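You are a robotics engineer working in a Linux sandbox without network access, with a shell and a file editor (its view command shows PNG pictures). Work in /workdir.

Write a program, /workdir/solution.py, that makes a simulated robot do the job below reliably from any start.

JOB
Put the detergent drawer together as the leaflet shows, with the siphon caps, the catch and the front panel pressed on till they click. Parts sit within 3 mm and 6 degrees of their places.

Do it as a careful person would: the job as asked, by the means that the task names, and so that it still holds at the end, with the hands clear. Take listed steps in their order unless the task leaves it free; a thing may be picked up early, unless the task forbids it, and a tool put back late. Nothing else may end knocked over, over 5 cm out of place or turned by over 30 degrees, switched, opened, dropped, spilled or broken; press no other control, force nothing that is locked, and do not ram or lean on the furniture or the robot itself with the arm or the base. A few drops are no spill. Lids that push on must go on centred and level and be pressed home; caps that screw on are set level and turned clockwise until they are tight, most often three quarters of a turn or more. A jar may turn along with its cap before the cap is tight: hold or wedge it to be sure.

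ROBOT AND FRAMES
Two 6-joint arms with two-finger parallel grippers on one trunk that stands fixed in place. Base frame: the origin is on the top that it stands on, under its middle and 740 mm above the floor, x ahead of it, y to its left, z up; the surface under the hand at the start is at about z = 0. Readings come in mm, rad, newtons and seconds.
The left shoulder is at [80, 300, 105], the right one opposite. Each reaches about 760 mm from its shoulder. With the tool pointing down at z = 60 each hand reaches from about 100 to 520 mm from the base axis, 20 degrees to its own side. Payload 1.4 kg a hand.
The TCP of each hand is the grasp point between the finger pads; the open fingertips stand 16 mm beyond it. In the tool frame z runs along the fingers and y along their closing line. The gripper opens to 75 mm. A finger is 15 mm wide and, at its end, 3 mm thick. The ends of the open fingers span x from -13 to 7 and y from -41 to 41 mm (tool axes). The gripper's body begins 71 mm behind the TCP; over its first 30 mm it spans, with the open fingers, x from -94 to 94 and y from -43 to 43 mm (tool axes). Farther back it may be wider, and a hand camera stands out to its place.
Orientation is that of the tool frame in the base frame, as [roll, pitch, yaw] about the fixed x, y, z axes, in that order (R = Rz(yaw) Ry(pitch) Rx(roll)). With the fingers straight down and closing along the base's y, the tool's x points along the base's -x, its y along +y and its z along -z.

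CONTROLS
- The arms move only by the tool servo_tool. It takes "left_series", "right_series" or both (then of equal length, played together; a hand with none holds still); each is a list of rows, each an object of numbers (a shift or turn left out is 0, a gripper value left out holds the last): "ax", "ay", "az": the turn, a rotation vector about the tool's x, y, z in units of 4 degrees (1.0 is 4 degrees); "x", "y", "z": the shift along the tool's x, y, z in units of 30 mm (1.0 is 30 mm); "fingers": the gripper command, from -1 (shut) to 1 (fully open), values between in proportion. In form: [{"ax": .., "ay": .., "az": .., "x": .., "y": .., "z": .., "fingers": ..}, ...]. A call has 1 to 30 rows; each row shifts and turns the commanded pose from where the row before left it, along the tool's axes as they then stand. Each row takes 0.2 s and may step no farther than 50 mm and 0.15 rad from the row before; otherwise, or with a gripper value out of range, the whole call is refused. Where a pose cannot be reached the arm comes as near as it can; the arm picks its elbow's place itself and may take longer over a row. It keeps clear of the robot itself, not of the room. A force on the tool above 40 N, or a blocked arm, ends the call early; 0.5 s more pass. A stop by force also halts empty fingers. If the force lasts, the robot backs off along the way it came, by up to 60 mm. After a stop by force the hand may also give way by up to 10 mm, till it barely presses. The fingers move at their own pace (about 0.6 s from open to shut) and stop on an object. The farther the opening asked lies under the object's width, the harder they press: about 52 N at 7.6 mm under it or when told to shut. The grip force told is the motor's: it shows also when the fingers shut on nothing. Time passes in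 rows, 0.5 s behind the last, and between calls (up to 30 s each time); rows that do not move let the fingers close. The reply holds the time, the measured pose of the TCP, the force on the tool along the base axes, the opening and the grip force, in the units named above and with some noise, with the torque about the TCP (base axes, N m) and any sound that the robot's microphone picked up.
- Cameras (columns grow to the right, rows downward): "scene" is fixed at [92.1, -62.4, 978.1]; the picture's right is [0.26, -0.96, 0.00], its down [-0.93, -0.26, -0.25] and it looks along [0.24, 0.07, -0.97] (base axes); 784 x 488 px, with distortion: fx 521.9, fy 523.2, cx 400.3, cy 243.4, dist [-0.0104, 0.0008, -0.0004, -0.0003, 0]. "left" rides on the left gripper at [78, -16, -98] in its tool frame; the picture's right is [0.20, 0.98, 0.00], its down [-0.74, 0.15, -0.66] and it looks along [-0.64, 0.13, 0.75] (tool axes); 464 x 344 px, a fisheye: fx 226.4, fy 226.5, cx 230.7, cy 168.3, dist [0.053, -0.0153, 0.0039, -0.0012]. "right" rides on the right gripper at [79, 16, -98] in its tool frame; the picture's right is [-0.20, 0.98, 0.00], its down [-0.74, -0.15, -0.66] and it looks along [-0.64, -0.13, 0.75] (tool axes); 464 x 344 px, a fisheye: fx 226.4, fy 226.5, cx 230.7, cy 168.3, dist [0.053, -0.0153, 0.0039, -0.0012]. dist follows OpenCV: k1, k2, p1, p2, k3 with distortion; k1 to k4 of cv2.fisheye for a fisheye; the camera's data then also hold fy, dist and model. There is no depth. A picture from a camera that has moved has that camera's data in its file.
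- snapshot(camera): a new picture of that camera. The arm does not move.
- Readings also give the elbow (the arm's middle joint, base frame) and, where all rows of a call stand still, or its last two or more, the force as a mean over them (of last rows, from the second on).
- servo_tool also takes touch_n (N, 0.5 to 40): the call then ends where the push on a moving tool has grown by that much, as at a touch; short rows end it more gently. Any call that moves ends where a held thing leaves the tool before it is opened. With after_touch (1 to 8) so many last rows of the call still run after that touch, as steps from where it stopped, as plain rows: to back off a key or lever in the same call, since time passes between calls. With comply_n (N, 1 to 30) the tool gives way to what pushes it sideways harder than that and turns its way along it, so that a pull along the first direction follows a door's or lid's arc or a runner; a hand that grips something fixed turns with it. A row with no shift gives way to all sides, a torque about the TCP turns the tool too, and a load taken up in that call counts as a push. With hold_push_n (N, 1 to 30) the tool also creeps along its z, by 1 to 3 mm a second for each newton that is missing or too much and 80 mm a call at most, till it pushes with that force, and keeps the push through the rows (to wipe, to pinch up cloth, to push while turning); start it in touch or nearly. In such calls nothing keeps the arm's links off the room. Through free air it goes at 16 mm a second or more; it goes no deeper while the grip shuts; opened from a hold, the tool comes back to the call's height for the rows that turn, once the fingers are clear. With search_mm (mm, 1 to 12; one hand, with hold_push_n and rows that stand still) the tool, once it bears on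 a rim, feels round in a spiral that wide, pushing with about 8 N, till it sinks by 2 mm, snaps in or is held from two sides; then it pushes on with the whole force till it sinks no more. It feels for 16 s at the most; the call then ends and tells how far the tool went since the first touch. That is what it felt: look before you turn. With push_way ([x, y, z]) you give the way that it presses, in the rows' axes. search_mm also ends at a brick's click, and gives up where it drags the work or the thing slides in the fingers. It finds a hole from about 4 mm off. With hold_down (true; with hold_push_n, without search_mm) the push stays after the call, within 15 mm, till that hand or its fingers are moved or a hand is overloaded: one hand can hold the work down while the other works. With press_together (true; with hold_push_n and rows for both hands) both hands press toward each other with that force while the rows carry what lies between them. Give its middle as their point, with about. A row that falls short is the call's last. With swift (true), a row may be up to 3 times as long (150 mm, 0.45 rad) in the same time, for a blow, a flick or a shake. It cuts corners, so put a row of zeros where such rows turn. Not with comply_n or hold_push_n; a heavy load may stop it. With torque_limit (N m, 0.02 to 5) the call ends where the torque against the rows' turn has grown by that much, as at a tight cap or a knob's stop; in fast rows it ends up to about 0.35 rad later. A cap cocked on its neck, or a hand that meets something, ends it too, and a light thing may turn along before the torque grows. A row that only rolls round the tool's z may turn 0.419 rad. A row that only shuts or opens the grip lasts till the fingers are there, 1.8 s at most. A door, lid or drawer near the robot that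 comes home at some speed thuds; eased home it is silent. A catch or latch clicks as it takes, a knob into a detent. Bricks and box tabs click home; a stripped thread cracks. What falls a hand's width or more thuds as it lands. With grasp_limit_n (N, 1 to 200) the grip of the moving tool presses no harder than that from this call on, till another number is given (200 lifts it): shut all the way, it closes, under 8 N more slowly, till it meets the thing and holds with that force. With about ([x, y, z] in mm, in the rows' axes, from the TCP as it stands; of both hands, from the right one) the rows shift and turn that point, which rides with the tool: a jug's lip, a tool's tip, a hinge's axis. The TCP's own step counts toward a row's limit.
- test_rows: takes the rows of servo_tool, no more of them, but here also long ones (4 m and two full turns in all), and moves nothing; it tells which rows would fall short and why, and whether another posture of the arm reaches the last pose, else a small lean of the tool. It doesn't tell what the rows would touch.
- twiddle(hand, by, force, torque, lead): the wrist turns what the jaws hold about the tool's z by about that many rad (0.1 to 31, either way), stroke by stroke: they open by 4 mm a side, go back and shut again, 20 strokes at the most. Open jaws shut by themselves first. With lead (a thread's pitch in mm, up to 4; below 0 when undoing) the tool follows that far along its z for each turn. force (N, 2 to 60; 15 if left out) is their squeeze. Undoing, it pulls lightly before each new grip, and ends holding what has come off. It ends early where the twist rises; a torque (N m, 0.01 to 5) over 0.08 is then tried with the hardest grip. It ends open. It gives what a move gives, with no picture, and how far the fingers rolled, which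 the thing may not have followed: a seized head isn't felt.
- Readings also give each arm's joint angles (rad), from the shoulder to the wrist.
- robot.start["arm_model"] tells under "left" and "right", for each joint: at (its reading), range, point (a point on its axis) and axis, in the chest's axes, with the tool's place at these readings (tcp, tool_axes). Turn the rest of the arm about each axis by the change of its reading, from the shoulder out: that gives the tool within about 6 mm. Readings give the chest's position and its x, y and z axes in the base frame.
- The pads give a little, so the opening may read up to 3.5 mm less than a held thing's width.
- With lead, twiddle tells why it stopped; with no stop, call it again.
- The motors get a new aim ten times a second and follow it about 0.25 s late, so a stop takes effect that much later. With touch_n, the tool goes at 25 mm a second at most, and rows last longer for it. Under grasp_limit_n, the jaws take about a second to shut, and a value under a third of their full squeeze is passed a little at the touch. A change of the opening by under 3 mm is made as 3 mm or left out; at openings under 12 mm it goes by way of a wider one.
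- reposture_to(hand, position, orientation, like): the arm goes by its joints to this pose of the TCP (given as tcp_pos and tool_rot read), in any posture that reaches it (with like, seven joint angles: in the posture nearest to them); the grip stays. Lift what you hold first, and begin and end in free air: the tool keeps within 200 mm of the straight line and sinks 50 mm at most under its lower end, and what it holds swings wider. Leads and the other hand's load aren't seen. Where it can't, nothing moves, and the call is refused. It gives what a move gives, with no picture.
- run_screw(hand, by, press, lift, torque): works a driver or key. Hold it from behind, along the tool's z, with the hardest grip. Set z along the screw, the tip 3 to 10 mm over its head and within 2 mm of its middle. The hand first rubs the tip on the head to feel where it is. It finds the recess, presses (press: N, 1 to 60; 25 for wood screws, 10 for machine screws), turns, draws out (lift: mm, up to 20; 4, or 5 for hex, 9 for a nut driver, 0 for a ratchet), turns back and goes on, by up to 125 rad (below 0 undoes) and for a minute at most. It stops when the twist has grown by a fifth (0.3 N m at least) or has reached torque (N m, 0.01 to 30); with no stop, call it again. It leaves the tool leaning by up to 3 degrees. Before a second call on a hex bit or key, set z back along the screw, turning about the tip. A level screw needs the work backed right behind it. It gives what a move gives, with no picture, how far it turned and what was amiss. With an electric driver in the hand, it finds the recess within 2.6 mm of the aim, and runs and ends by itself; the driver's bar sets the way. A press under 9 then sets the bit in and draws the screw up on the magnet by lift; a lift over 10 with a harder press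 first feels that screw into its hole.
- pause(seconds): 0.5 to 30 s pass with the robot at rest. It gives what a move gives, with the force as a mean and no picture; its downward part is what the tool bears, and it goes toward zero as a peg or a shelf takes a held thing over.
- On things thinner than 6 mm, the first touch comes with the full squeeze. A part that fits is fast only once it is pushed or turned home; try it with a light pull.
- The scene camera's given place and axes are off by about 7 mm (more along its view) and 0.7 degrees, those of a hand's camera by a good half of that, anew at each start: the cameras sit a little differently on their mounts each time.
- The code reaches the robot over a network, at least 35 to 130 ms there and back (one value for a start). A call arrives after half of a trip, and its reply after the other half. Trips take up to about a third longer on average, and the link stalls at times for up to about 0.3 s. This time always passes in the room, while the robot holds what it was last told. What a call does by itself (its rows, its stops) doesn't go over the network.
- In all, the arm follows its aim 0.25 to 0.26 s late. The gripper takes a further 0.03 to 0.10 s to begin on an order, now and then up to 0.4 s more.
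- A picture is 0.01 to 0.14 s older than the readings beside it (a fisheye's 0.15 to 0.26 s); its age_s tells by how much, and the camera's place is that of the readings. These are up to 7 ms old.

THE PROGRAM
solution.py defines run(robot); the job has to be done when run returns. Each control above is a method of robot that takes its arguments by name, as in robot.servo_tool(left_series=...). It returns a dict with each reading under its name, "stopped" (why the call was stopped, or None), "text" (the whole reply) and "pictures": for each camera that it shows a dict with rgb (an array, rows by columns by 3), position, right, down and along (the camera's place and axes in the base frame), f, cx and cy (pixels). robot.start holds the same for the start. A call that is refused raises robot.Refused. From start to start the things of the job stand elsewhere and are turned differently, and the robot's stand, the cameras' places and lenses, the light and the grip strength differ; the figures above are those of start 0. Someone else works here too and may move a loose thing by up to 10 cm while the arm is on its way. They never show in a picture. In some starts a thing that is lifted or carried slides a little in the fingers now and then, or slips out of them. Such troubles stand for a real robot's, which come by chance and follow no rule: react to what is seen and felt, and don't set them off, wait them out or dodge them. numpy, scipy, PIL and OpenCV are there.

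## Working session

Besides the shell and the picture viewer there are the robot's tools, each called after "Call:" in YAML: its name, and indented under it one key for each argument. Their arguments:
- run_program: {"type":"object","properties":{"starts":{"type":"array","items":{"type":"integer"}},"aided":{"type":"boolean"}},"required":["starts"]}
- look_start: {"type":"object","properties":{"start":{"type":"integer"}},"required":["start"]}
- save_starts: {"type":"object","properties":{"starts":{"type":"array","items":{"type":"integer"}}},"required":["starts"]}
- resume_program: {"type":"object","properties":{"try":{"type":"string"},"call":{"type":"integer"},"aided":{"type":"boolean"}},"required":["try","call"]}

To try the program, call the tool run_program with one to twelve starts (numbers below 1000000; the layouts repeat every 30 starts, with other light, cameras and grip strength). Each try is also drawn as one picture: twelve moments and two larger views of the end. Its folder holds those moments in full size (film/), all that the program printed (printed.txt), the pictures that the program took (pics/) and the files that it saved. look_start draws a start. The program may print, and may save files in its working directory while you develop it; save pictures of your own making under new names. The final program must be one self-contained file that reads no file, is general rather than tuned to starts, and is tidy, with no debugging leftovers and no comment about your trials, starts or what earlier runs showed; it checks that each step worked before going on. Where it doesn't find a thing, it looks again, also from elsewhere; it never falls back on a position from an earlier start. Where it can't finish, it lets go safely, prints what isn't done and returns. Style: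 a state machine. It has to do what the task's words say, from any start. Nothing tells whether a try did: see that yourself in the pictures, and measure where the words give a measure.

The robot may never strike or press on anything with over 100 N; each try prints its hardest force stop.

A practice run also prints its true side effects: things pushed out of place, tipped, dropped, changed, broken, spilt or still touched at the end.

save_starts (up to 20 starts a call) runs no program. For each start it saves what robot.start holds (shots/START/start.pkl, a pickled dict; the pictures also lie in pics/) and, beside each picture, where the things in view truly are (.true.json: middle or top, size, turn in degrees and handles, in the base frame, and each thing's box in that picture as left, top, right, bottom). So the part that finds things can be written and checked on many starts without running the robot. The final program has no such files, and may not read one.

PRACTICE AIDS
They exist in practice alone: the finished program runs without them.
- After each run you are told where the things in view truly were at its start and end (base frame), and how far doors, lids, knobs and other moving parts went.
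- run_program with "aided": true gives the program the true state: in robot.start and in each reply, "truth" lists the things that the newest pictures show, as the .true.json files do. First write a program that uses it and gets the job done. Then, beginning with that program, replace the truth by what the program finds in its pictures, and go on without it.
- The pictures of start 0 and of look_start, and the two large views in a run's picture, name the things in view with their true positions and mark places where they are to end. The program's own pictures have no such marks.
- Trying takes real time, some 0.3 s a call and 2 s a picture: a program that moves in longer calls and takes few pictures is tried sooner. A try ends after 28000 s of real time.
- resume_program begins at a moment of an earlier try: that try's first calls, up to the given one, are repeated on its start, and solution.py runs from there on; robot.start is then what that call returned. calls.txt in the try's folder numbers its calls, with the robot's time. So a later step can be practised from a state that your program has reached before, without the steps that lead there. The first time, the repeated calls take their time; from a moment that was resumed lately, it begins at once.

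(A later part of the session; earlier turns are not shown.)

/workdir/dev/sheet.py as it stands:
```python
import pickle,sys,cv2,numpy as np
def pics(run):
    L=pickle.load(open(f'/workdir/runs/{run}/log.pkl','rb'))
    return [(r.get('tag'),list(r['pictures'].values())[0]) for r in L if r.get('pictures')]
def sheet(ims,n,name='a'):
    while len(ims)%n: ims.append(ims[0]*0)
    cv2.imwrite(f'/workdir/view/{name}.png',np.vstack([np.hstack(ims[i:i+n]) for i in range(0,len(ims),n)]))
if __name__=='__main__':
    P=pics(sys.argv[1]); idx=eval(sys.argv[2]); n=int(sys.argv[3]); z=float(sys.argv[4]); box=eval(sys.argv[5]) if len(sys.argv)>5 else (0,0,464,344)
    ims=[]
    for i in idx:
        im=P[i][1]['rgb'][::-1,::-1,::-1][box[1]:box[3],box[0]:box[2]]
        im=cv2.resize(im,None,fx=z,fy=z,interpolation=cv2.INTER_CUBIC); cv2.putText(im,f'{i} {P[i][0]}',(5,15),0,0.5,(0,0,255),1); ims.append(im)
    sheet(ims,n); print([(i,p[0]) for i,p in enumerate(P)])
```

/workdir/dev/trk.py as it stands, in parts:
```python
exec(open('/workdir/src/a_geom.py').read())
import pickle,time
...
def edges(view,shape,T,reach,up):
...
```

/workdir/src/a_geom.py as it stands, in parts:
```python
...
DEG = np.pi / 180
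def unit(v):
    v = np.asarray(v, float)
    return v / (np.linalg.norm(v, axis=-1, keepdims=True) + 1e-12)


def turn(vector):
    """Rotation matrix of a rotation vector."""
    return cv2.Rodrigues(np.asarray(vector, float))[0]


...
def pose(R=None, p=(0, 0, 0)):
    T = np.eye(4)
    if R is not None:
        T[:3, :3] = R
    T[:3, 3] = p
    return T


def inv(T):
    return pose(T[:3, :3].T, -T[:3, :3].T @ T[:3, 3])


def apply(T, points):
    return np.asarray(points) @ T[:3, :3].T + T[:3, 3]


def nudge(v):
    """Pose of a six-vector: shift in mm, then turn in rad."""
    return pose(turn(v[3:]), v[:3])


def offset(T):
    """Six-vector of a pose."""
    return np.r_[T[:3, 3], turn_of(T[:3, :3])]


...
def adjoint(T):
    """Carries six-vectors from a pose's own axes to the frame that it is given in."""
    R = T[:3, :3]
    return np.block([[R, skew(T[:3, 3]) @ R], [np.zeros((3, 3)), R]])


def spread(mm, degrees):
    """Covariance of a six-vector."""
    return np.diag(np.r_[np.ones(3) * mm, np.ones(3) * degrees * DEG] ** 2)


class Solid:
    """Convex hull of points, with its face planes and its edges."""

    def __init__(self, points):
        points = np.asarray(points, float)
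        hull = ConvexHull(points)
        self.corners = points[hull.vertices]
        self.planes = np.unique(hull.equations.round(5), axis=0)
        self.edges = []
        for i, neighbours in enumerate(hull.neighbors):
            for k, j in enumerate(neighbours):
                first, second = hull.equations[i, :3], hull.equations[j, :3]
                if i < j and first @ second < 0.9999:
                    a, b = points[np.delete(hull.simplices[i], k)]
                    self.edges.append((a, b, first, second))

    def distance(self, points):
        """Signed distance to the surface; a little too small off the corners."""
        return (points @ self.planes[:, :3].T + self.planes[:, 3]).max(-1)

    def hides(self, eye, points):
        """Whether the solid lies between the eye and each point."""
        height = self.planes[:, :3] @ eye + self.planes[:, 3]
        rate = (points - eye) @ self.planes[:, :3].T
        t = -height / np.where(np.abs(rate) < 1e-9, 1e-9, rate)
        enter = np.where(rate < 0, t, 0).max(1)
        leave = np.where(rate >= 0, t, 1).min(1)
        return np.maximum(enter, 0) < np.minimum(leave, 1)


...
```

View /workdir/view/b.png

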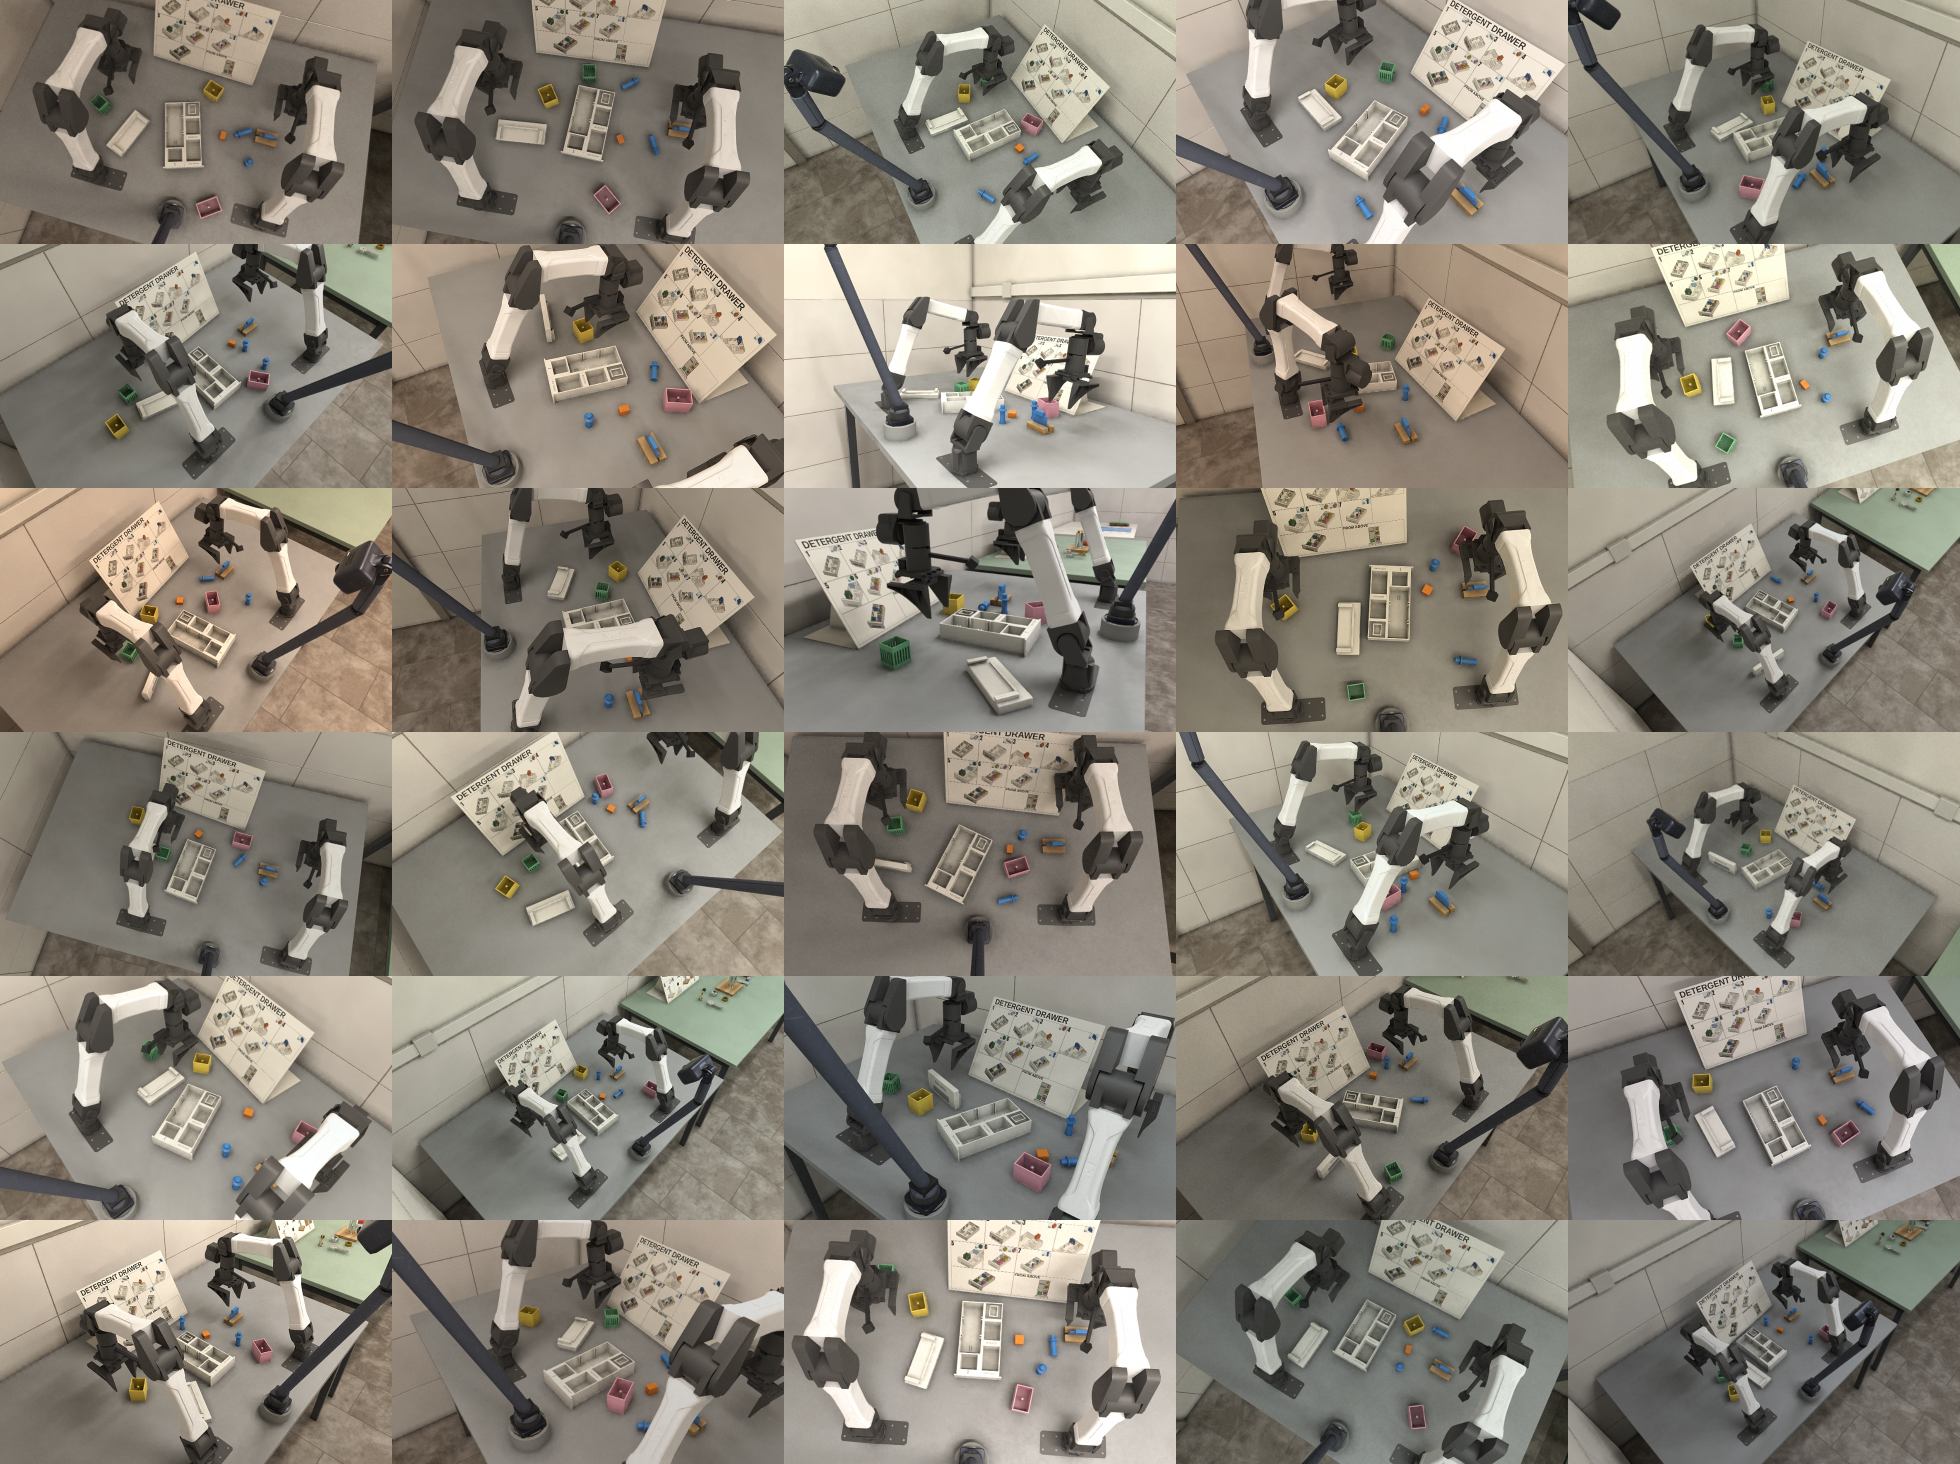

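```bash
cd /workdir; python3 - <<'E'
s=open('src/a_geom.py').read()
s=s[:s.index('class Solid:')]
s+='''def about(axis, degrees):
    return turn(np.asarray(axis) * degrees * DEG)


class Solid:
    """Convex hull of points, with its face planes and its edges."""

    def __init__(self, points):
        points = np.asarray(points, float)
        hull = ConvexHull(points)
        self.corners = points[hull.vertices]
        self.planes = np.unique(hull.equations.round(5), axis=0)
        self.edges = []
        for i, neighbours in enumerate(hull.neighbors):
            for k, j in enumerate(neighbours):
                first, second = hull.equations[i, :3], hull.equations[j, :3]
                if i < j and first @ second < 0.9999:
                    a, b = points[np.delete(hull.simplices[i], k)]
                    self.edges.append((a, b, first, second))

    def distance(self, points):
        """Signed distance to the surface; a little too small off the corners."""
        return (points @ self.planes[:, :3].T + self.planes[:, 3]).max(-1)

    def hides(self, eye, points, margin=0.0):
        """Whether the solid, grown by the margin, lies between the eye and each point."""
        height = (self.planes[:, :3] @ eye + self.planes[:, 3] - margin)[:, None]
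        rate = self.planes[:, :3] @ (points - eye).T + 1e-9
        t = -height / rate
        enter = np.where(rate < 0, t, 0).max(0)
        leave = np.where(rate >= 0, t, 1).min(0)
        return np.maximum(enter, 0) < np.minimum(leave, 1)


def box(x0, x1, y0, y1, z0, z1):
    return Solid(list(itertools.product((x0, x1), (y0, y1), (z0, z1))))


def drum(z0, r0, z1, r1, x=0.0):
    angles = np.arange(24) * np.pi / 12
    return Solid([(x + r * np.cos(a), r * np.sin(a), z) for z, r in ((z0, r0), (z1, r1)) for a in angles])


class Shape:
    """Union of solids, with sample points along its creases and rounded sides."""

    def __init__(self, solids, step=2.5):
        self.solids = solids
        self.corners = np.vstack([s.corners for s in solids])
        self.hull = Solid(self.corners)
        self.low, self.high = self.corners.min(0), self.corners.max(0)
        self.middle = (self.low + self.high) / 2
        self.radius = np.linalg.norm(self.high - self.low) / 2
        rows = []
        for solid in solids:
            for a, b, first, second in solid.edges:
                count = max(1, round(np.linalg.norm(b - a) / step))
                rows += [(a + (b - a) * (i + 0.5) / count, (b - a) / count, first, second) for i in range(count)]
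        point, along, first, second = np.array(rows).transpose(1, 0, 2)
        sharp = (first * second).sum(1) < 0.8
        apart, outward = unit(first - second), unit(first + second)
        bare = np.all([self.distance(point + 0.1 * v) > 0.002 for v in (outward, apart, -apart)], axis=0)
        self.point, self.along, self.first, self.second, self.sharp = (
            a[bare] for a in (point, along, first, second, sharp))

    def distance(self, points):
        return np.min([s.distance(points) for s in self.solids], axis=0)

    def hides(self, eye, points, margin=0.0):
        hidden = self.hull.hides(eye, points, margin)
        if hidden.any():
            hidden[hidden] = np.any([s.hides(eye, points[hidden], margin) for s in self.solids], axis=0)
        return hidden


'''
open('src/a_geom.py','w').write(s)
E
cat > src/d_vision.py <<'E'
# ---------------------------------------------------------------- pictures


def blur(image, sigma):
    return cv2.GaussianBlur(image, (0, 0), sigma)


def sample(image, uv, how=cv2.INTER_LINEAR):
    """Values of an image at pixel places; zero outside."""
    flat = uv.astype(np.float32).reshape(uv.shape[0], -1, 2)
    if flat.size == 0:
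        return np.zeros(uv.shape[:-1] + image.shape[2:])
    return cv2.remap(image, flat, None, how).reshape(uv.shape[:-1] + image.shape[2:])


class View:
    """A picture with its lens, split into brightness and colour."""

    def __init__(self, picture):
        self.rgb = picture["rgb"]
        self.focal = np.array([picture["f"], picture["fy"]])
        self.centre = np.array([picture["cx"], picture["cy"]])
        self.dist = picture["dist"]
        self.fisheye = picture["model"] == "fisheye"
        left, _, right = np.linalg.svd(np.array([picture["right"], picture["down"], picture["along"]]).T)
        self.told = pose(left @ right, picture["position"])
        image = blur(self.rgb.astype(np.float32), 0.6)
        self.light = image.mean(-1)
        shares = image / np.maximum(self.light, 1)[..., None]
        plain = (self.light > 60) & (self.light < 220) & (np.ptp(shares, axis=-1) < 0.4)
        self.level = np.median(self.light[plain])
        red, green, blue = (image / np.median(shares[plain], axis=0)).transpose(2, 0, 1)
        self.chroma = blur(np.dstack([red - (green + blue) / 2, (green - blue) * 0.866]), 0.5)
        self.strength = np.linalg.norm(self.chroma, axis=-1) / (self.light + 12)
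        self.hue = np.arctan2(self.chroma[..., 1], self.chroma[..., 0]) / DEG
        self.usable = np.zeros(self.light.shape, np.uint8)
        self.usable[3:-3, 3:-3] = 1
        if self.fisheye:
            rows, columns = np.indices(self.light.shape)
            self.usable[np.hypot(columns - self.centre[0], rows - self.centre[1]) > 240] = 0
        self.slopes = {}

    def lens(self, slant):
        """Distance from the picture's middle, in focal lengths, of rays at these angles."""
        d = self.dist
        if self.fisheye:
            t = np.minimum(slant * slant, 2.2)
            return slant * (1 + t * (d[0] + t * (d[1] + t * (d[2] + t * d[3]))))
        radius = np.tan(np.minimum(slant, 1.2))
        t = np.minimum(radius * radius, 2)
        return radius * (1 + t * (d[0] + t * d[1]))

    def project(self, points):
        across = np.hypot(points[..., 0], points[..., 1]) + 1e-9
        scale = self.lens(np.arctan2(across, points[..., 2])) / across
        return points[..., :2] * scale[..., None] * self.focal + self.centre

    def rays(self, uv):
        flat = (uv - self.centre) / self.focal
        radius = np.linalg.norm(flat, axis=-1, keepdims=True) + 1e-9
        slants = np.linspace(0, 1.2, 400)
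        slant = np.interp(radius, self.lens(slants), slants)
        return np.concatenate([flat / radius * np.sin(slant), np.cos(slant)], axis=-1)

    def shows(self, uv):
        return sample(self.usable, uv[:, None], cv2.INTER_NEAREST)[:, 0] > 0

    def share(self, colour):
        """For each pixel, from 0 to 1, how surely it has this colour."""
        hue, strength = colour
        off = np.abs((self.hue - hue + 180) % 360 - 180)
        width = 11 if 15 < hue < 60 else 24
        return (np.clip(self.strength / strength * 3.5 - 1.2, 0, 1) * np.clip((width - off) / 4, 0, 1)).astype(np.float32)

    def signals(self, colour):
        """Two images to find edges in: brightness, and what sets this colour off from the rest."""
        if colour is None:
            return np.dstack([self.light, self.light])
        way = np.array([np.cos(colour[0] * DEG), np.sin(colour[0] * DEG)], np.float32)
        return np.dstack([self.light, self.chroma @ way / colour[1] * 0.6]).astype(np.float32)

    def slope(self, colour, sigma):
        """Gradients of both signals after blurring, against the brightness around."""
        if (colour, sigma) not in self.slopes:
            image = blur(self.signals(colour), sigma)
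            gradient = np.stack([cv2.Sobel(image, -1, 1, 0), cv2.Sobel(image, -1, 0, 1)], -1) * sigma / 8
            self.slopes[colour, sigma] = (gradient / (image[..., :1, None] + 20)).reshape(*self.light.shape, 4)
        return self.slopes[colour, sigma]


class Outline:
    """The edges of a shape that a camera sees, each with the side that should be the brighter one."""

    def __init__(self, view, shape, colour, T, up, screens=()):
        self.view, self.colour = view, colour
        eye = inv(T)[:3, 3]
        ray = unit(eye - shape.point)
        facing_first, facing_second = (shape.first * ray).sum(1) > 0, (shape.second * ray).sum(1) > 0
        crease = facing_first & facing_second
        i = np.flatnonzero((facing_first != facing_second) | (crease & shape.sharp))
        i = i[~shape.hides(eye, shape.point[i] + 0.3 * unit(shape.first[i] + shape.second[i]) + 0.3 * ray[i])]
        self.whole = len(i)
        i = i[view.shows(view.project(apply(T, shape.point[i])))]
        for screen, place, margin in screens:
            local = inv(place)
            i = i[~screen.hides(local[:3, 3], apply(local @ T, shape.point[i]), margin)]
        point, first, second, crease = shape.point[i], shape.first[i], shape.second[i], crease[i]
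        uv = view.project(apply(T, point))
        along = view.project(apply(T, point + shape.along[i])) - uv
        lit_first = np.where(crease, first @ up > second @ up, facing_first[i])[:, None]
        lit, other = np.where(lit_first, first, second), np.where(lit_first, second, first)
        inward = unit(lit * (lit * other).sum(1)[:, None] - other)
        normal = unit(along)[:, ::-1] * [-1, 1]
        normal *= np.sign(((view.project(apply(T, point + 0.5 * inward)) - uv) * normal).sum(1))[:, None]
        beside = apply(inv(T), view.rays(uv - 1.5 * normal) * 3000)
        rim = ~crease & ~shape.hides(eye, beside)
        top = (lit @ up > 0.7) & ~(crease & (other @ up > 0.7))
        length = np.linalg.norm(along, axis=1)
        keep = length > 0.25 * np.linalg.norm(shape.along[i], axis=1) * view.focal[0] / np.linalg.norm(eye - point, axis=1)
        self.channel = (rim & (colour is not None)).astype(int)[keep]
        self.signed = (top | (rim & (colour is not None)))[keep]
        self.point, self.uv, self.normal, self.rim = point[keep], uv[keep], normal[keep], rim[keep]
        self.weight = np.minimum(length[keep] / 3, 1) * np.where(self.signed, 1, 0.4)
        self.length = length[keep][self.signed].sum()

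    def steps(self, reach):
        """Places and clearness of the steps in the picture across each edge."""
        across = np.arange(-reach - 1, reach + 1.01, 0.5)
        along = self.normal[:, ::-1] * [-1, 1]
        places = (self.uv[:, None, None] + across[:, None, None] * self.normal[:, None, None]
                  + np.array([-1.2, 0, 1.2])[:, None] * along[:, None, None])
        profile = sample(self.view.signals(self.colour), places).mean(2)
        profile = profile[np.arange(len(profile)), :, self.channel] * 120 / self.view.level
        rise = profile[:, 2:] - profile[:, :-2]
        rise = np.where(self.signed[:, None], rise, np.abs(rise))
        before, here, after = rise[:, :-2], rise[:, 1:-1], rise[:, 2:]
        peak = (here >= before) & (here > after) & (here > 2)
        place = across[2:-2] + 0.25 * (before - after) / np.minimum(before - 2 * here + after, -1e-6)
        return np.where(peak, place, 99) + BLOOM * (self.signed & (self.channel == 0))[:, None], np.minimum(here / 10, 1) * peak

    def slopes(self, T):
        """Pixel places of the edges, and how they move across themselves as the shape is nudged."""
        points = apply(T, self.point)
        uv = self.view.project(points)
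        shift = np.stack([((self.view.project(points + 0.1 * T[:3, k]) - uv) * self.normal).sum(1) * 10
                          for k in range(3)], 1)
        return uv, np.c_[shift, np.cross(self.point, shift)]


BLOOM = 0.26


def search(outline, T, cov, pixels):
    """Random search for the pose whose edges lie best on the picture's, within the covariance."""
    rng = np.random.default_rng(0)
    i = np.flatnonzero(outline.signed)
    i = i[::max(1, len(i) // 150)]
    point = outline.point[i]
    way = np.zeros((len(i), 2, 2))
    way[np.arange(len(i)), outline.channel[i]] = outline.normal[i]
    root = np.linalg.cholesky(cov + 1e-12 * np.eye(6))
    tries = rng.normal(size=(int(np.clip(pixels ** 2 * 12, 200, 3000)), 6)) * 1.2
    tries[0], scale = 0, 1.0
    while True:
        sigma = 3.0 if scale * pixels > 6 else 2.0 if scale * pixels > 2.5 else 1.2
        moves = tries @ root.T
        moved = point @ Rotation.from_rotvec(moves[:, 3:]).as_matrix().transpose(0, 2, 1) + moves[:, None, :3]
        slope = sample(outline.view.slope(outline.colour, sigma), outline.view.project(apply(T, moved)))
        score = np.tanh((slope * way.reshape(-1, 4)).sum(-1) / 0.06).mean(1) - 0.002 * (tries ** 2).sum(1)
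        best = tries[np.argsort(-score)[:24]]
        scale *= 0.6
        if scale * pixels < 0.6:
            return T @ nudge(root @ best[0])
        jolts = rng.normal(size=(240, 6)) * scale * rng.uniform(0.2, 1, (240, 1))
        tries = np.vstack([best, best[rng.integers(len(best), size=240)] + jolts])


class Sighting:
    """A shape's pose in a camera's frame, fitted to the picture from a guess with a covariance."""

    def __init__(self, view, shape, colour, guess, cov, up, screens=()):
        self.pose, self.score, self.length, self.seen = guess, 0.0, 0.0, 0.0
        outline = Outline(view, shape, colour, guess, up, screens)
        if outline.length < 15:
            return
        slopes = outline.slopes(guess)[1]
        pixels = np.sqrt(((slopes @ cov) * slopes).sum(1).mean())
        T = search(outline, guess, cov, pixels) if pixels > 1.2 else guess
        prior = np.linalg.inv(cov + spread(0.01, 0.01))
        for reach in (3.5, 2.5, 2.0):
            outline = Outline(view, shape, colour, T, up, screens)
            if outline.length < 15:
                return
            places, clear = outline.steps(reach)
            rows = np.arange(len(places))
            for sigma in reach * np.array([0.6, 0.4, 0.3, 0.3]):
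                uv, slopes = outline.slopes(T)
                gaps = places - ((uv - outline.uv) * outline.normal).sum(1)[:, None]
                likeness = clear * np.exp(-0.5 * (gaps / sigma) ** 2)
                pick = likeness.argmax(1)
                gap, match = gaps[rows, pick], likeness[rows, pick]
                weighted = slopes.T * match * outline.weight / sigma ** 2
                self.information = weighted @ slopes
                move = np.linalg.solve(self.information + prior, weighted @ gap - prior @ offset(inv(guess) @ T))
                self.pull = weighted @ gap - self.information @ move
                T = T @ nudge(move)
        self.pose, self.outline, self.gap, self.match, self.slopes = T, outline, gap, match, slopes
        self.length, self.seen = outline.length, len(outline.point) / outline.whole
        self.score = np.average(match[outline.signed], weights=outline.weight[outline.signed])


E
cat > dev/models.py <<'E'
def m_cup(p):
    w,l,t,h=p['w'],p['l'],p['t'],p['h']
    S=[box(-w,-w+t,-l,l,0,h),box(w-t,w,-l,l,0,h),box(-w+t,w-t,-l,-l+t,0,h),box(-w+t,w-t,l-t,l,0,h),box(-w+t,w-t,-l+t,l-t,0,2.5)]
    if 'r' in p: S+=[drum(2.5,p['r'],p['s0'],p['r']),drum(p['s0'],p['r'],p['s1'],p['r1'])]
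    return Shape(S)
def m_gate(p): return Shape([box(-p['w'],p['w'],-p['t'],p['t'],0,p['h']),box(-p['gw'],p['gw'],-p['gt'],p['gt'],p['g0'],p['g1'])])
def m_stand(p): return Shape([box(-p['w'],p['w'],p['s'],p['l'],0,p['h']),box(-p['w'],p['w'],-p['l'],-p['s'],0,p['h']),box(-p['w'],p['w'],-p['s'],p['s'],0,6)])
def m_cap(p): return Shape([drum(0,p['r0'],p['z1'],p['r1']),drum(p['z1'],p['r1'],p['f0'],p['r2']),drum(p['f0'],p['rf'],p['f1'],p['rf']),drum(p['f1'],p['rk'],p['h'],p['rk'])])
def m_catch(p): return Shape([box(-p['w'],p['w'],-p['l'],p['l'],0,p['h'])]+[box(-p['rw'],p['rw'],k*p['sp']-p['rt'],k*p['sp']+p['rt'],p['h'],p['h1']) for k in(-1.5,-.5,.5,1.5)])
def m_panel(p):
    c=p.get('c',0); w,t,h=p['w'],p['t'],p['h']
    if c: slab=Solid([(sx*(w-c*(k!=0)),-t/2+sy*(t/2-c*(k!=1)),h/2+sz*(h/2-c*(k!=2))) for sx in(-1,1) for sy in(-1,1) for sz in(-1,1) for k in range(3)])
    else: slab=box(-w,w,-t,0,0,h)
    S=[slab,box(-p['rw'],p['rw'],0,p['ry'],p['r0'],p['r1'])]
    for s in(-1,1): S+=[box(s*p['a1'],s*p['a2'],0,p['y1'],p['z0'],p['z1']),box(s*p['a0'],s*p['a1'],p['y0'],p['y1'],p['z0'],p['z1'])]
    return Shape(S)
def m_drawer():
    S=[box(-72,72,-120,-116.6,0,46),box(-65,65,-116.6,-100.5,0,46),box(-65,-62.5,-100.5,120,0,46),box(62.5,65,-100.5,120,0,46),box(-62.5,62.5,117.5,120,0,46),box(-62.5,62.5,-100.5,117.5,0,3),
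       box(3.5,10.5,-100.5,117.5,0,46),box(10.5,62.5,-22.5,-4.3,0,46),box(10.5,62.5,57.7,65.9,0,46),box(-62.5,3.5,-52.5,-49.4,0,46),box(-62.5,-55.5,-100.5,-52.5,0,46),box(-3.5,3.5,-100.5,-52.5,0,46),
       box(23.1,25.6,73.8,110.5,0,46),box(47.3,49.9,73.8,110.5,0,46),box(25.6,47.3,73.8,76.4,0,46),box(25.6,47.3,108,110.5,0,46)]
    for y in(-0.3,7.9,59.9,68.2):
        for x in(-62.5,-1.5): S.append(box(x,x+5,y,y+2.55,0,46))
    return Shape(S)
E
cat > dev/vis.py <<'E'
import pickle,time,sys,json
for f in('src/a_geom.py','src/d_vision.py','dev/models.py'): exec(open('/workdir/'+f).read())
from sheet import pics,sheet
def draw(view,sg,z=4,crop=True,size=None):
    im=cv2.resize(view.rgb[:,:,::-1],None,fx=z,fy=z,interpolation=cv2.INTER_CUBIC); o=sg.outline; uv=o.slopes(sg.pose)[0]
    for u,m,sn in zip(uv,sg.match,o.signed): cv2.circle(im,tuple(int(v) for v in((u+.5)*z-.5)*16),14,(0,255,0) if m>.3 else (0,0,255) if sn else (255,0,255),-1,cv2.LINE_AA,4)
    if crop:
        c=(uv.min(0)+uv.max(0))/2*z; r=int(np.ptp(uv,axis=0).max()*z*.6+10); im=cv2.getRectSubPix(im,(2*r,2*r),tuple(map(float,c))); im=cv2.resize(im,(size or 400,)*2,interpolation=cv2.INTER_AREA)
    return im[::-1,::-1].copy() if view.fisheye else im
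E
python3 - <<'E'
import pickle
L=pickle.load(open('/workdir/runs/005_start17/log.pkl','rb'))
r=[x for x in L if x.get('pictures')][10]; print(r.keys()); print(r['truth'])
L=pickle.load(open('/workdir/runs/006_start25/log.pkl','rb'))
r=[x for x in L if x.get('pictures')]; print([t for t in r[3]['truth'] if 'panel' in t['name']],[t for t in r[16]['truth'] if 'catch' in t['name']])
E
```

```text
dict_keys(['stopped', 'text', 'taken', 'truth', 'pictures', 'tag'])
[{'name': 'detergent drawer', 'centre': [227.0, 69.0, 23.0], 'size': [144.0, 240.0, 46.0], 'yaw': -115.0, 'tilt': 0, 'foot_top_z': [0.0, 46.0]}, {'name': 'softener cup', 'centre': [217.0, -124.0, 28.0], 'size': [50.0, 76.0, 56.0], 'yaw': 18.0, 'tilt': 0, 'foot_top_z': [0.0, 56.0]}, {'name': 'bleach cup', 'centre': [453.0, 237.0, 28.0], 'size': [50.0, 60.0, 56.0], 'yaw': -106.0, 'tilt': 0, 'foot_top_z': [0.0, 56.0]}, {'name': 'tablet basket', 'centre': [358.0, 301.0, 28.0], 'size': [50.0, 46.0, 56.0], 'yaw': -81.0, 'tilt': 0, 'foot_top_z': [0.0, 56.0]}, {'name': 'liquid gate', 'centre': [298.0, -260.0, 37.0], 'size': [64.0, 12.0, 62.0], 'yaw': -90.0, 'tilt': 3, 'foot_top_z': [6.0, 68.0]}, {'name': 'siphon cap', 'centre': [109.0, -98.0, 14.0], 'size': [30.0, 30.0, 67.0], 'yaw': 104.0, 'tilt': 86, 'foot_top_z': [-3.0, 31.0]}, {'name': 'siphon cap', 'centre': [333.0, -146.0, 34.0], 'size': [30.0, 30.0, 67.0], 'yaw': -79.0, 'tilt': 0, 'foot_top_z': [0.0, 67.0]}, {'name': 'release catch', 'centre': [284.0, -102.0, 14.0], 'size': [20.0, 30.0, 28.0], 'yaw': -94.0, 'tilt': 0, 'foot_top_z': [0.0, 28.0]}, {'name': 'drawer front panel', 'centre': [222.0, 325.0, 36.0], 'size': [170.0, 29.0, 72.0], 'yaw': -98.0, 'tilt': 0, 'foot_top_z': [0.0, 72.0]}, {'name': 'detergent drawer leaflet', 'centre': [534.0, -86.0, 133.0], 'size':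 [420.0, 193.0, 265.0], 'yaw': -96.0, 'tilt': 0, 'foot_top_z': [0.0, 265.0]}]
[{'name': 'drawer front panel', 'centre': [230.0, 155.0, 15.0], 'size': [170.0, 29.0, 72.0], 'yaw': -31.0, 'tilt': 90, 'foot_top_z': [0.0, 29.0]}] [{'name': 'release catch', 'centre': [423.0, -145.0, 10.0], 'size': [20.0, 30.0, 28.0], 'yaw': -116.0, 'tilt': 90, 'foot_top_z': [0.0, 20.0]}]
```

```bash
cd /workdir/dev; cat >> vis.py <<'E'
from scipy.spatial import cKDTree
PINK,YELLOW,GREEN,BLUE,ORANGE,BROWN=(-16,.27),(48.5,.68),(137,.33),(-146,.6),(26.5,.82),(31,.4)
def nodark(v):
    m=((v.light<0.45*v.level+22)&(v.strength<0.13)).astype(np.uint8); m=cv2.morphologyEx(m,cv2.MORPH_OPEN,np.ones((3,3),np.uint8)); n,l=cv2.connectedComponents(m)
    m=np.isin(l,[k for k in np.unique(l[-3]) if k]).astype(np.uint8); v.usable&=1-cv2.dilate(m,np.ones((7,7),np.uint8)); return v
def camcov(T,mm,deg): A=adjoint(inv(T)); return A@spread(mm,deg)@A.T
def bundle(make,par,obs,colour,fixed=(),iters=4):
    "obs: [view,T,up]"
    names=[k for k in par if k not in fixed]; par=dict(par)
    for it in range(iters):
        S=make(par); H=np.eye(len(names))*0.05; b=np.zeros(len(names)); tot=n=0; D=[]
        for k in names:
            S2=make({**par,k:par[k]+1e-3}); d,j=cKDTree(S2.point).query(S.point); D.append((S2.point[j]-S.point)/1e-3*(d<0.01)[:,None])
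        tree=cKDTree(S.point); out=[]
        for o in obs:
            sg=Sighting(o[0],S,colour,o[1],spread(.4,.5),o[2]); sg=Sighting(o[0],S,colour,sg.pose,spread(.4,.5),o[2]); o[1]=sg.pose; out.append(sg)
            j=tree.query(sg.outline.point)[1]; J=sg.slopes; w=sg.match*sg.outline.weight; r=np.clip(sg.gap,-5,5); A=np.array([(d[j]*J[:,:3]).sum(1) for d in D]).T
            Hp=np.linalg.inv((J.T*w)@J+np.linalg.inv(spread(30,8))); C=(A.T*w)@J
            H+=(A.T*w)@A-C@Hp@C.T; b+=(A.T*w)@r-C@Hp@((J.T*w)@r); tot+=(w*r**2).sum(); n+=w.sum()
            o[1]=o[1]@nudge(Hp@((J.T*w)@r))
        d=np.linalg.solve(H,b)
        for j,k in enumerate(names): par[k]+=d[j]
    sd=np.sqrt(np.diag(np.linalg.inv(H)))*0.3
    print('rms',np.sqrt(tot/n).round(3),' '.join(f'{k}={par[k]:.2f}({sd[j]:.2f})' for j,k in enumerate(names)),[round(s.score,2) for s in out])
    return par,out
E
cat > f1.py <<'E'
from vis import *
P=pics('005_start17'); DR=m_drawer(); TD=pose(about(EZ,-115),[227,69,0]); cams={}
def cam(i):
    if i not in cams:
        v=nodark(View(P[i][1])); G=inv(v.told)@TD; sg=Sighting(v,DR,None,G,camcov(G,8,3),EZ)
        cams[i]=(v,TD@inv(sg.pose),(3,.8)) if sg.score>.5 and sg.length>500 else (v,v.told,(8,3))
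    return cams[i]
def obs(S,col,L):
    O=[]
    for i,T in L:
        v,C,e=cam(i); G=inv(C)@T; up=T[2,:3]; sg=Sighting(v,S,col,G,camcov(G,*e)+spread(1,2),up)
        if sg.score>.25: O.append([v,sg.pose,up])
        else: print('lost',i,sg.score)
    return O
at=lambda x,y,a,z=0: pose(about(EZ,a),[x,y,z])
lying=pose(about(EZ,104)@about(EX,86),[109,-98,14])@pose(None,[0,0,-33.5])
jobs=dict(
 soft=(m_cup,dict(w=25,l=38,t=2.5,h=56,r=4.5,s0=46,s1=48,r1=3),PINK,[(i,at(217,-124,18)) for i in(11,17,18,20,21,22)],('w',)),
 bleach=(m_cup,dict(w=25,l=30,t=2.5,h=56,r=4.5,s0=46,s1=48,r1=3),YELLOW,[(i,at(453,237,-106)) for i in(36,37,40)],('w',)),
 basket=(m_cup,dict(w=25,l=23,t=2.5,h=56),GREEN,[(i,at(358,301,-81)) for i in(36,37,38,40)],('w',)),
 gate=(m_gate,dict(w=32,t=2,h=50,gw=18,gt=6,g0=46,g1=62),BLUE,[(i,at(298,-260,-90,6)) for i in(12,13,14,15,16)],('w','g1')),
 stand=(m_stand,dict(w=36,l=18,s=3,h=20),BROWN,[(i,at(298,-260,-90)) for i in(12,13,14,15,16)],('w',)),
 cap=(m_cap,dict(r0=11,z1=10,r1=9,r2=9,f0=49,f1=53,rf=15,rk=9,h=67),BLUE,[(i,at(333,-146,0)) for i in(9,11,13,14)],('h',)),
 catch=(m_catch,dict(w=10,l=15,h=26.5,h1=28,rw=9,sp=6,rt=1.2),ORANGE,[(i,at(284,-102,-94)) for i in(9,11,13,20)],('l','h1')))
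ims=[]
for k in sys.argv[1:]:
    make,par,col,L,fx=jobs[k]; O=obs(make(par),col,L); print(k); par,out=bundle(make,par,O,col,fx); ims+=[draw(o[0],s,size=320) for o,s in zip(O,out)]
sheet(ims,6)
E
time python3 f1.py soft bleach basket gate stand cap catch
```

```text
soft
rms 0.191 l=38.00(0.03) t=2.72(0.01) h=55.62(0.17) r=4.11(0.05) s0=44.34(0.62) s1=46.00(0.19) r1=2.57(0.04) [np.float64(0.91), np.float64(0.9), np.float64(0.88), np.float64(0.95), np.float64(0.94), np.float64(0.9)]
bleach
rms 0.193 l=29.63(0.10) t=2.91(0.04) h=55.60(0.20) r=3.82(0.09) s0=44.54(0.23) s1=45.29(1.34) r1=2.89(1.34) [np.float64(0.9), np.float64(0.94), np.float64(0.94)]
basket
rms 0.172 l=22.97(0.03) t=2.80(0.02) h=55.26(0.19) [np.float64(0.96), np.float64(0.92), np.float64(0.87), np.float64(0.92)]
gate
rms 0.306 t=1.66(0.04) h=49.26(0.09) gw=17.54(0.05) gt=5.43(0.03) g0=45.25(0.44) [np.float64(0.63), np.float64(0.71), np.float64(0.58), np.float64(0.68), np.float64(0.68)]
stand
rms 0.255 l=18.07(0.07) s=3.07(0.08) h=20.06(0.13) [np.float64(0.4), np.float64(0.5), np.float64(0.5), np.float64(0.4), np.float64(0.31)]
cap
rms 0.213 r0=11.34(0.08) z1=13.48(0.76) r1=8.96(0.09) r2=8.54(0.15) f0=48.94(0.12) f1=51.87(0.08) rf=14.60(0.11) rk=7.63(0.07) [np.float64(0.82), np.float64(0.79), np.float64(0.87), np.float64(0.88)]
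catch
rms 0.193 w=9.96(0.05) h=27.47(0.20) rw=10.00(0.19) sp=6.17(0.06) rt=0.06(0.07) [np.float64(0.47), np.float64(0.54), np.float64(0.55), np.float64(0.46)]
real	0m9.311s
user	0m8.886s
sys	0m0.671s
```

View /workdir/view/a.png

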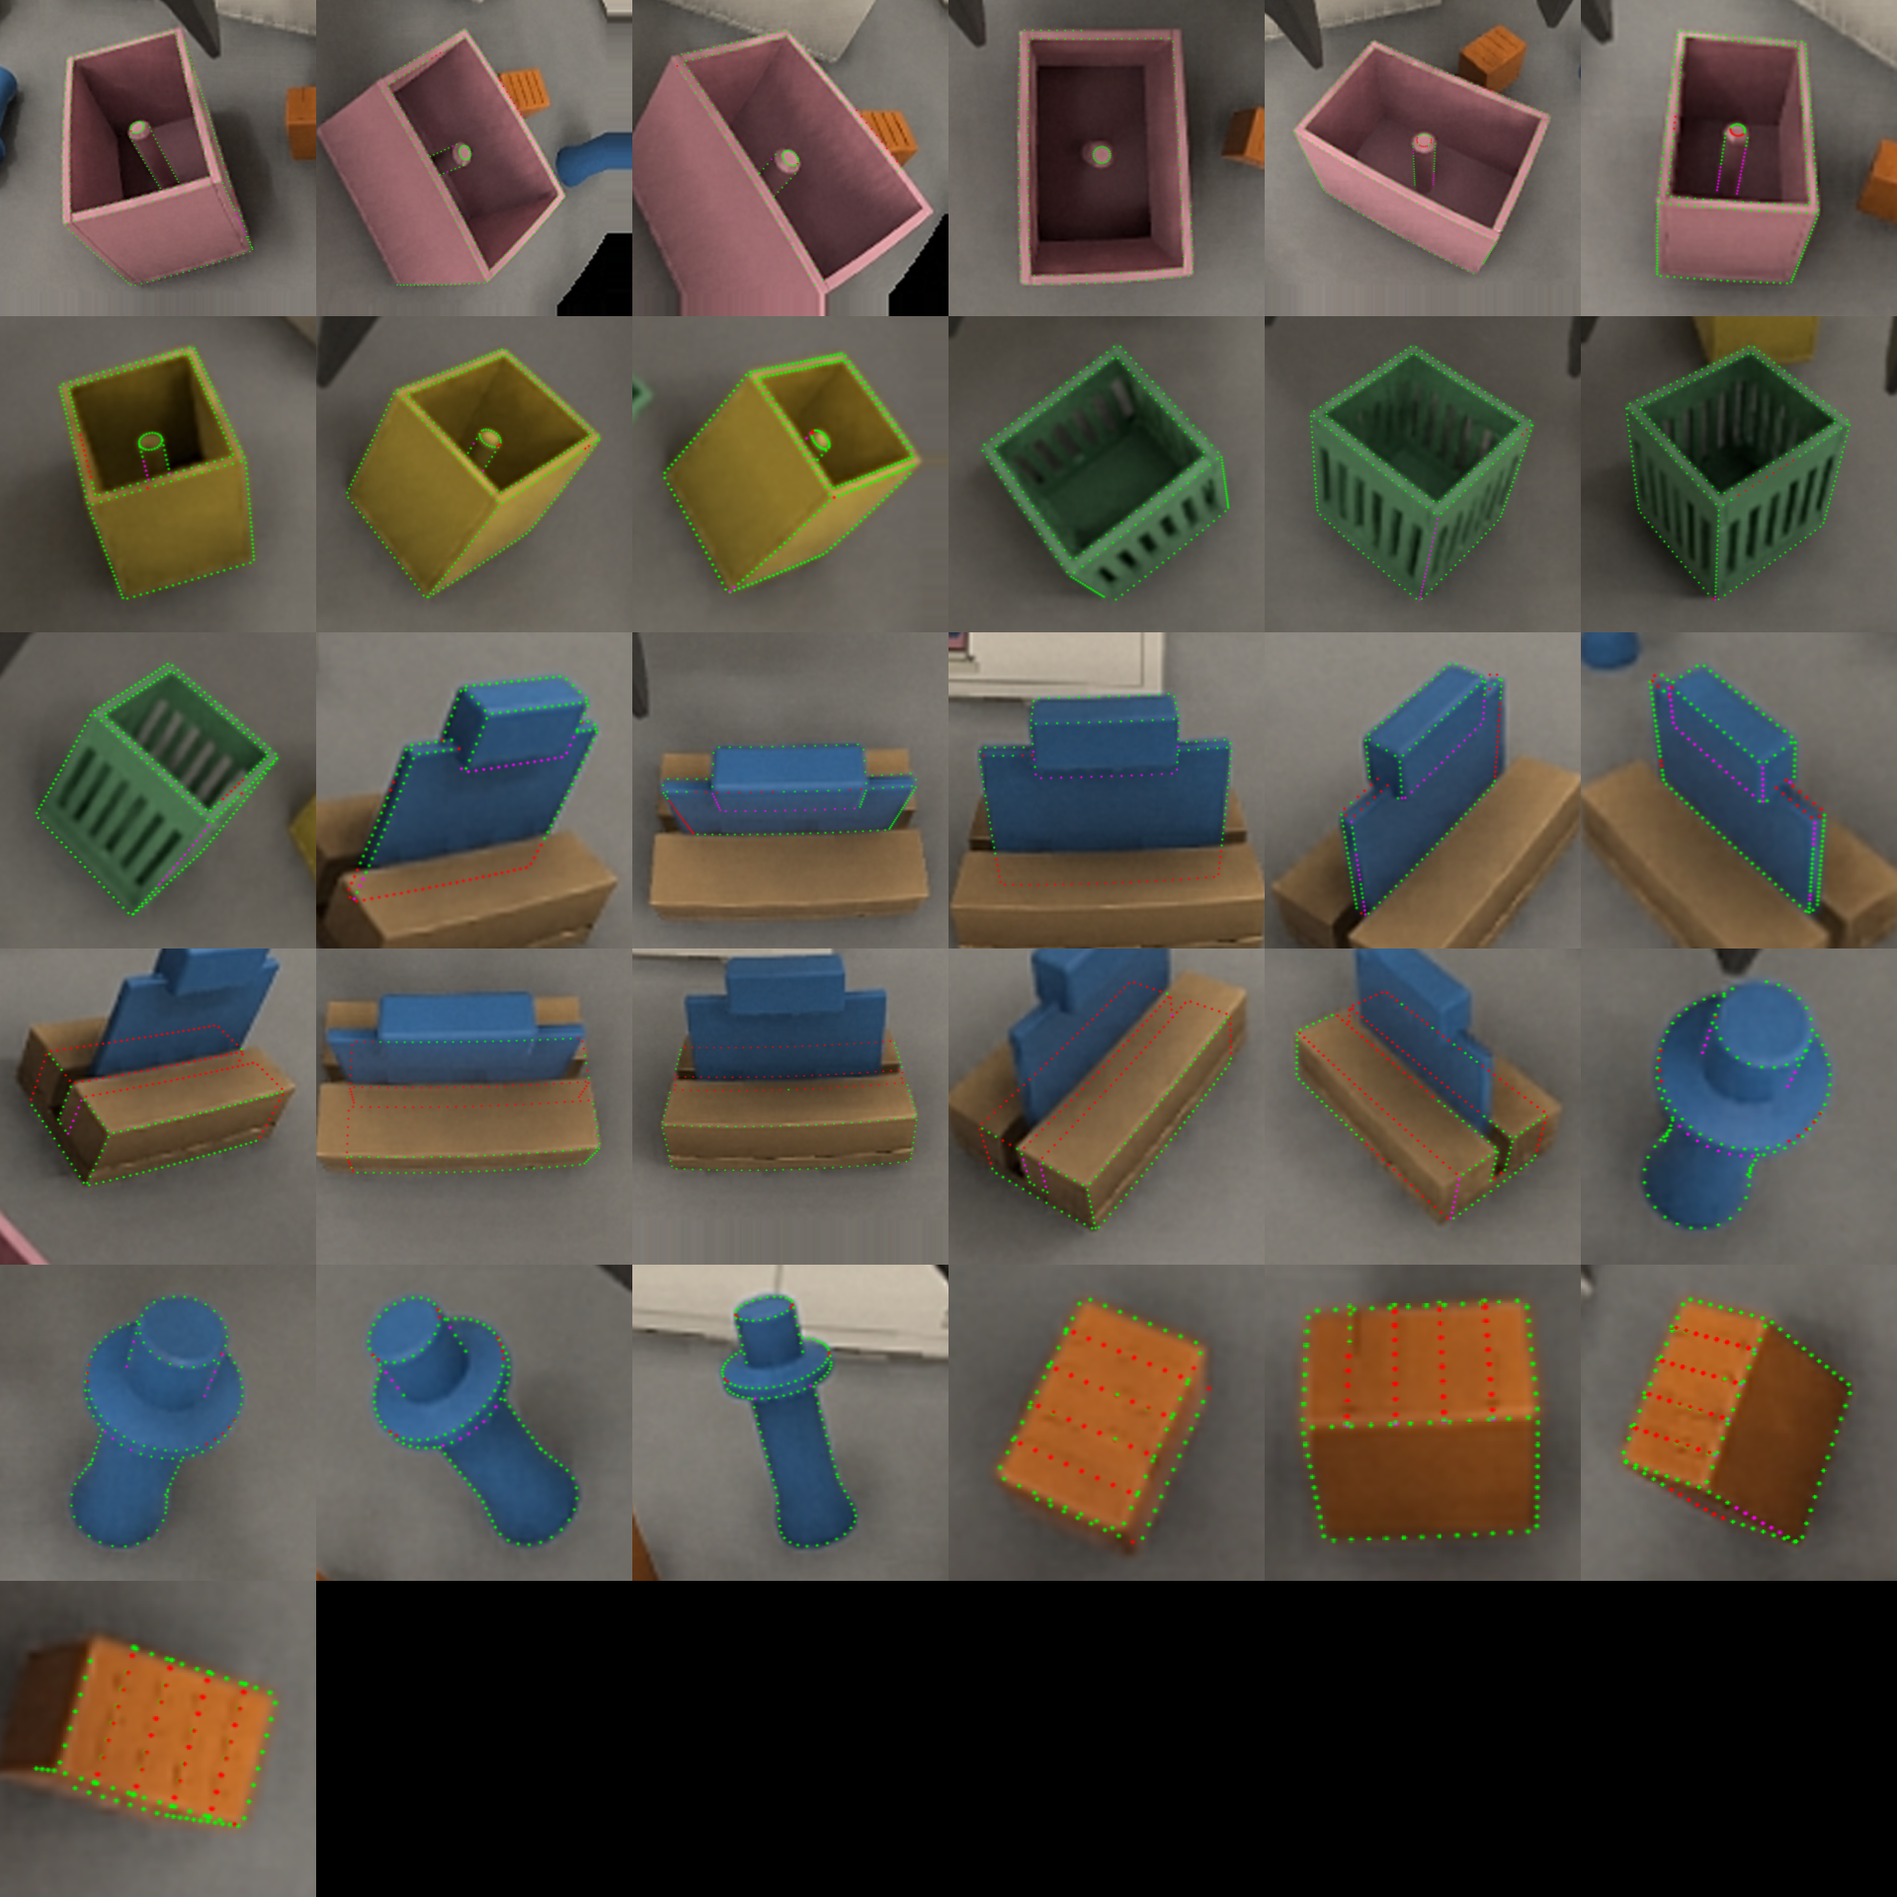

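```bash
cd /workdir/dev; sed -i "s/stand=(m_stand,dict(w=36,l=18,s=3,h=20)/stand=(m_stand,dict(w=42,l=22,s=3.5,h=22)/" f1.py; python3 f1.py stand; cp ../view/a.png ../view/c.png
cat > f2.py <<'E'
from vis import *
P=pics('006_start25'); DR=m_drawer(); TD=pose(about(EZ,-90),[352,-15,0])
par=dict(w=85,t=20,h=72,c=1.5,rw=62,ry=4.5,r0=46.5,r1=51,a0=68,a1=73.2,a2=79,y0=5,y1=9,z0=0.01,z1=46); S=m_panel(par)
TP=pose(about(EZ,149)@about(EX,90),[230,155,14.5])@pose(None,[0,5.5,-36]); O=[]
for i in range(15):
    v=nodark(View(P[i][1])); best=None
    for a in(0,180):
        T=pose(None,[230,155,0])@pose(about(EZ,a))@pose(None,[-230,-155,0])@TP; G=inv(v.told)@T; sg=Sighting(v,S,None,G,camcov(G,8,3),T[2,:3])
        if best is None or sg.score>best[0].score: best=(sg,a,T)
    print(i,best[1],round(best[0].score,2))
    if best[0].score>.4 and i not in(7,10,13,14): O.append([v,best[0].pose,best[2][2,:3]])
par,out=bundle(m_panel,par,O,None,('w','z0'),6); sheet([draw(o[0],s,size=480) for o,s in zip(O,out)],4)
ims=[]
for i in range(15,22):
    v=View(P[i][1]); m=v.share(ORANGE)>.5; n,l,st,ce=cv2.connectedComponentsWithStats(m.astype(np.uint8)); k=1+st[1:,4].argmax()
    ims.append(cv2.resize(cv2.getRectSubPix(v.rgb,(70,70),tuple(ce[k])),None,fx=4,fy=4,interpolation=cv2.INTER_CUBIC)[::-1,::-1,::-1])
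sheet(ims,7,'b'); a=cv2.imread('../view/b.png'); b=cv2.imread('../view/c.png'); cv2.imwrite('../view/b.png',np.vstack([a[:,:1920],b]))
E
python3 f2.py
```

```text
stand
rms 0.304 l=24.43(0.12) s=3.28(0.04) h=21.94(0.11) [np.float64(0.59), np.float64(0.42), np.float64(0.51), np.float64(0.51), np.float64(0.51)]
0 180 0.66
1 180 0.68
2 180 0.64
3 180 0.72
4 180 0.6
5 180 0.7
6 180 0.68
7 180 0.66
8 180 0.73
9 180 0.69
10 180 0.66
11 180 0.72
12 180 0.61
13 180 0.77
14 180 0.78
rms 0.251 t=18.49(0.10) h=71.70(0.06) c=0.40(0.05) rw=59.58(0.06) ry=5.15(0.06) r0=46.32(0.03) r1=51.37(0.03) a0=66.38(0.04) a1=72.83(0.13) a2=77.73(0.05) y0=6.89(0.10) y1=10.32(0.08) z1=45.53(0.05) [np.float64(0.82), np.float64(0.9), np.float64(0.64), np.float64(0.83), np.float64(0.77), np.float64(0.91), np.float64(0.77), np.float64(0.92), np.float64(0.91), np.float64(0.74), np.float64(0.67)]
```

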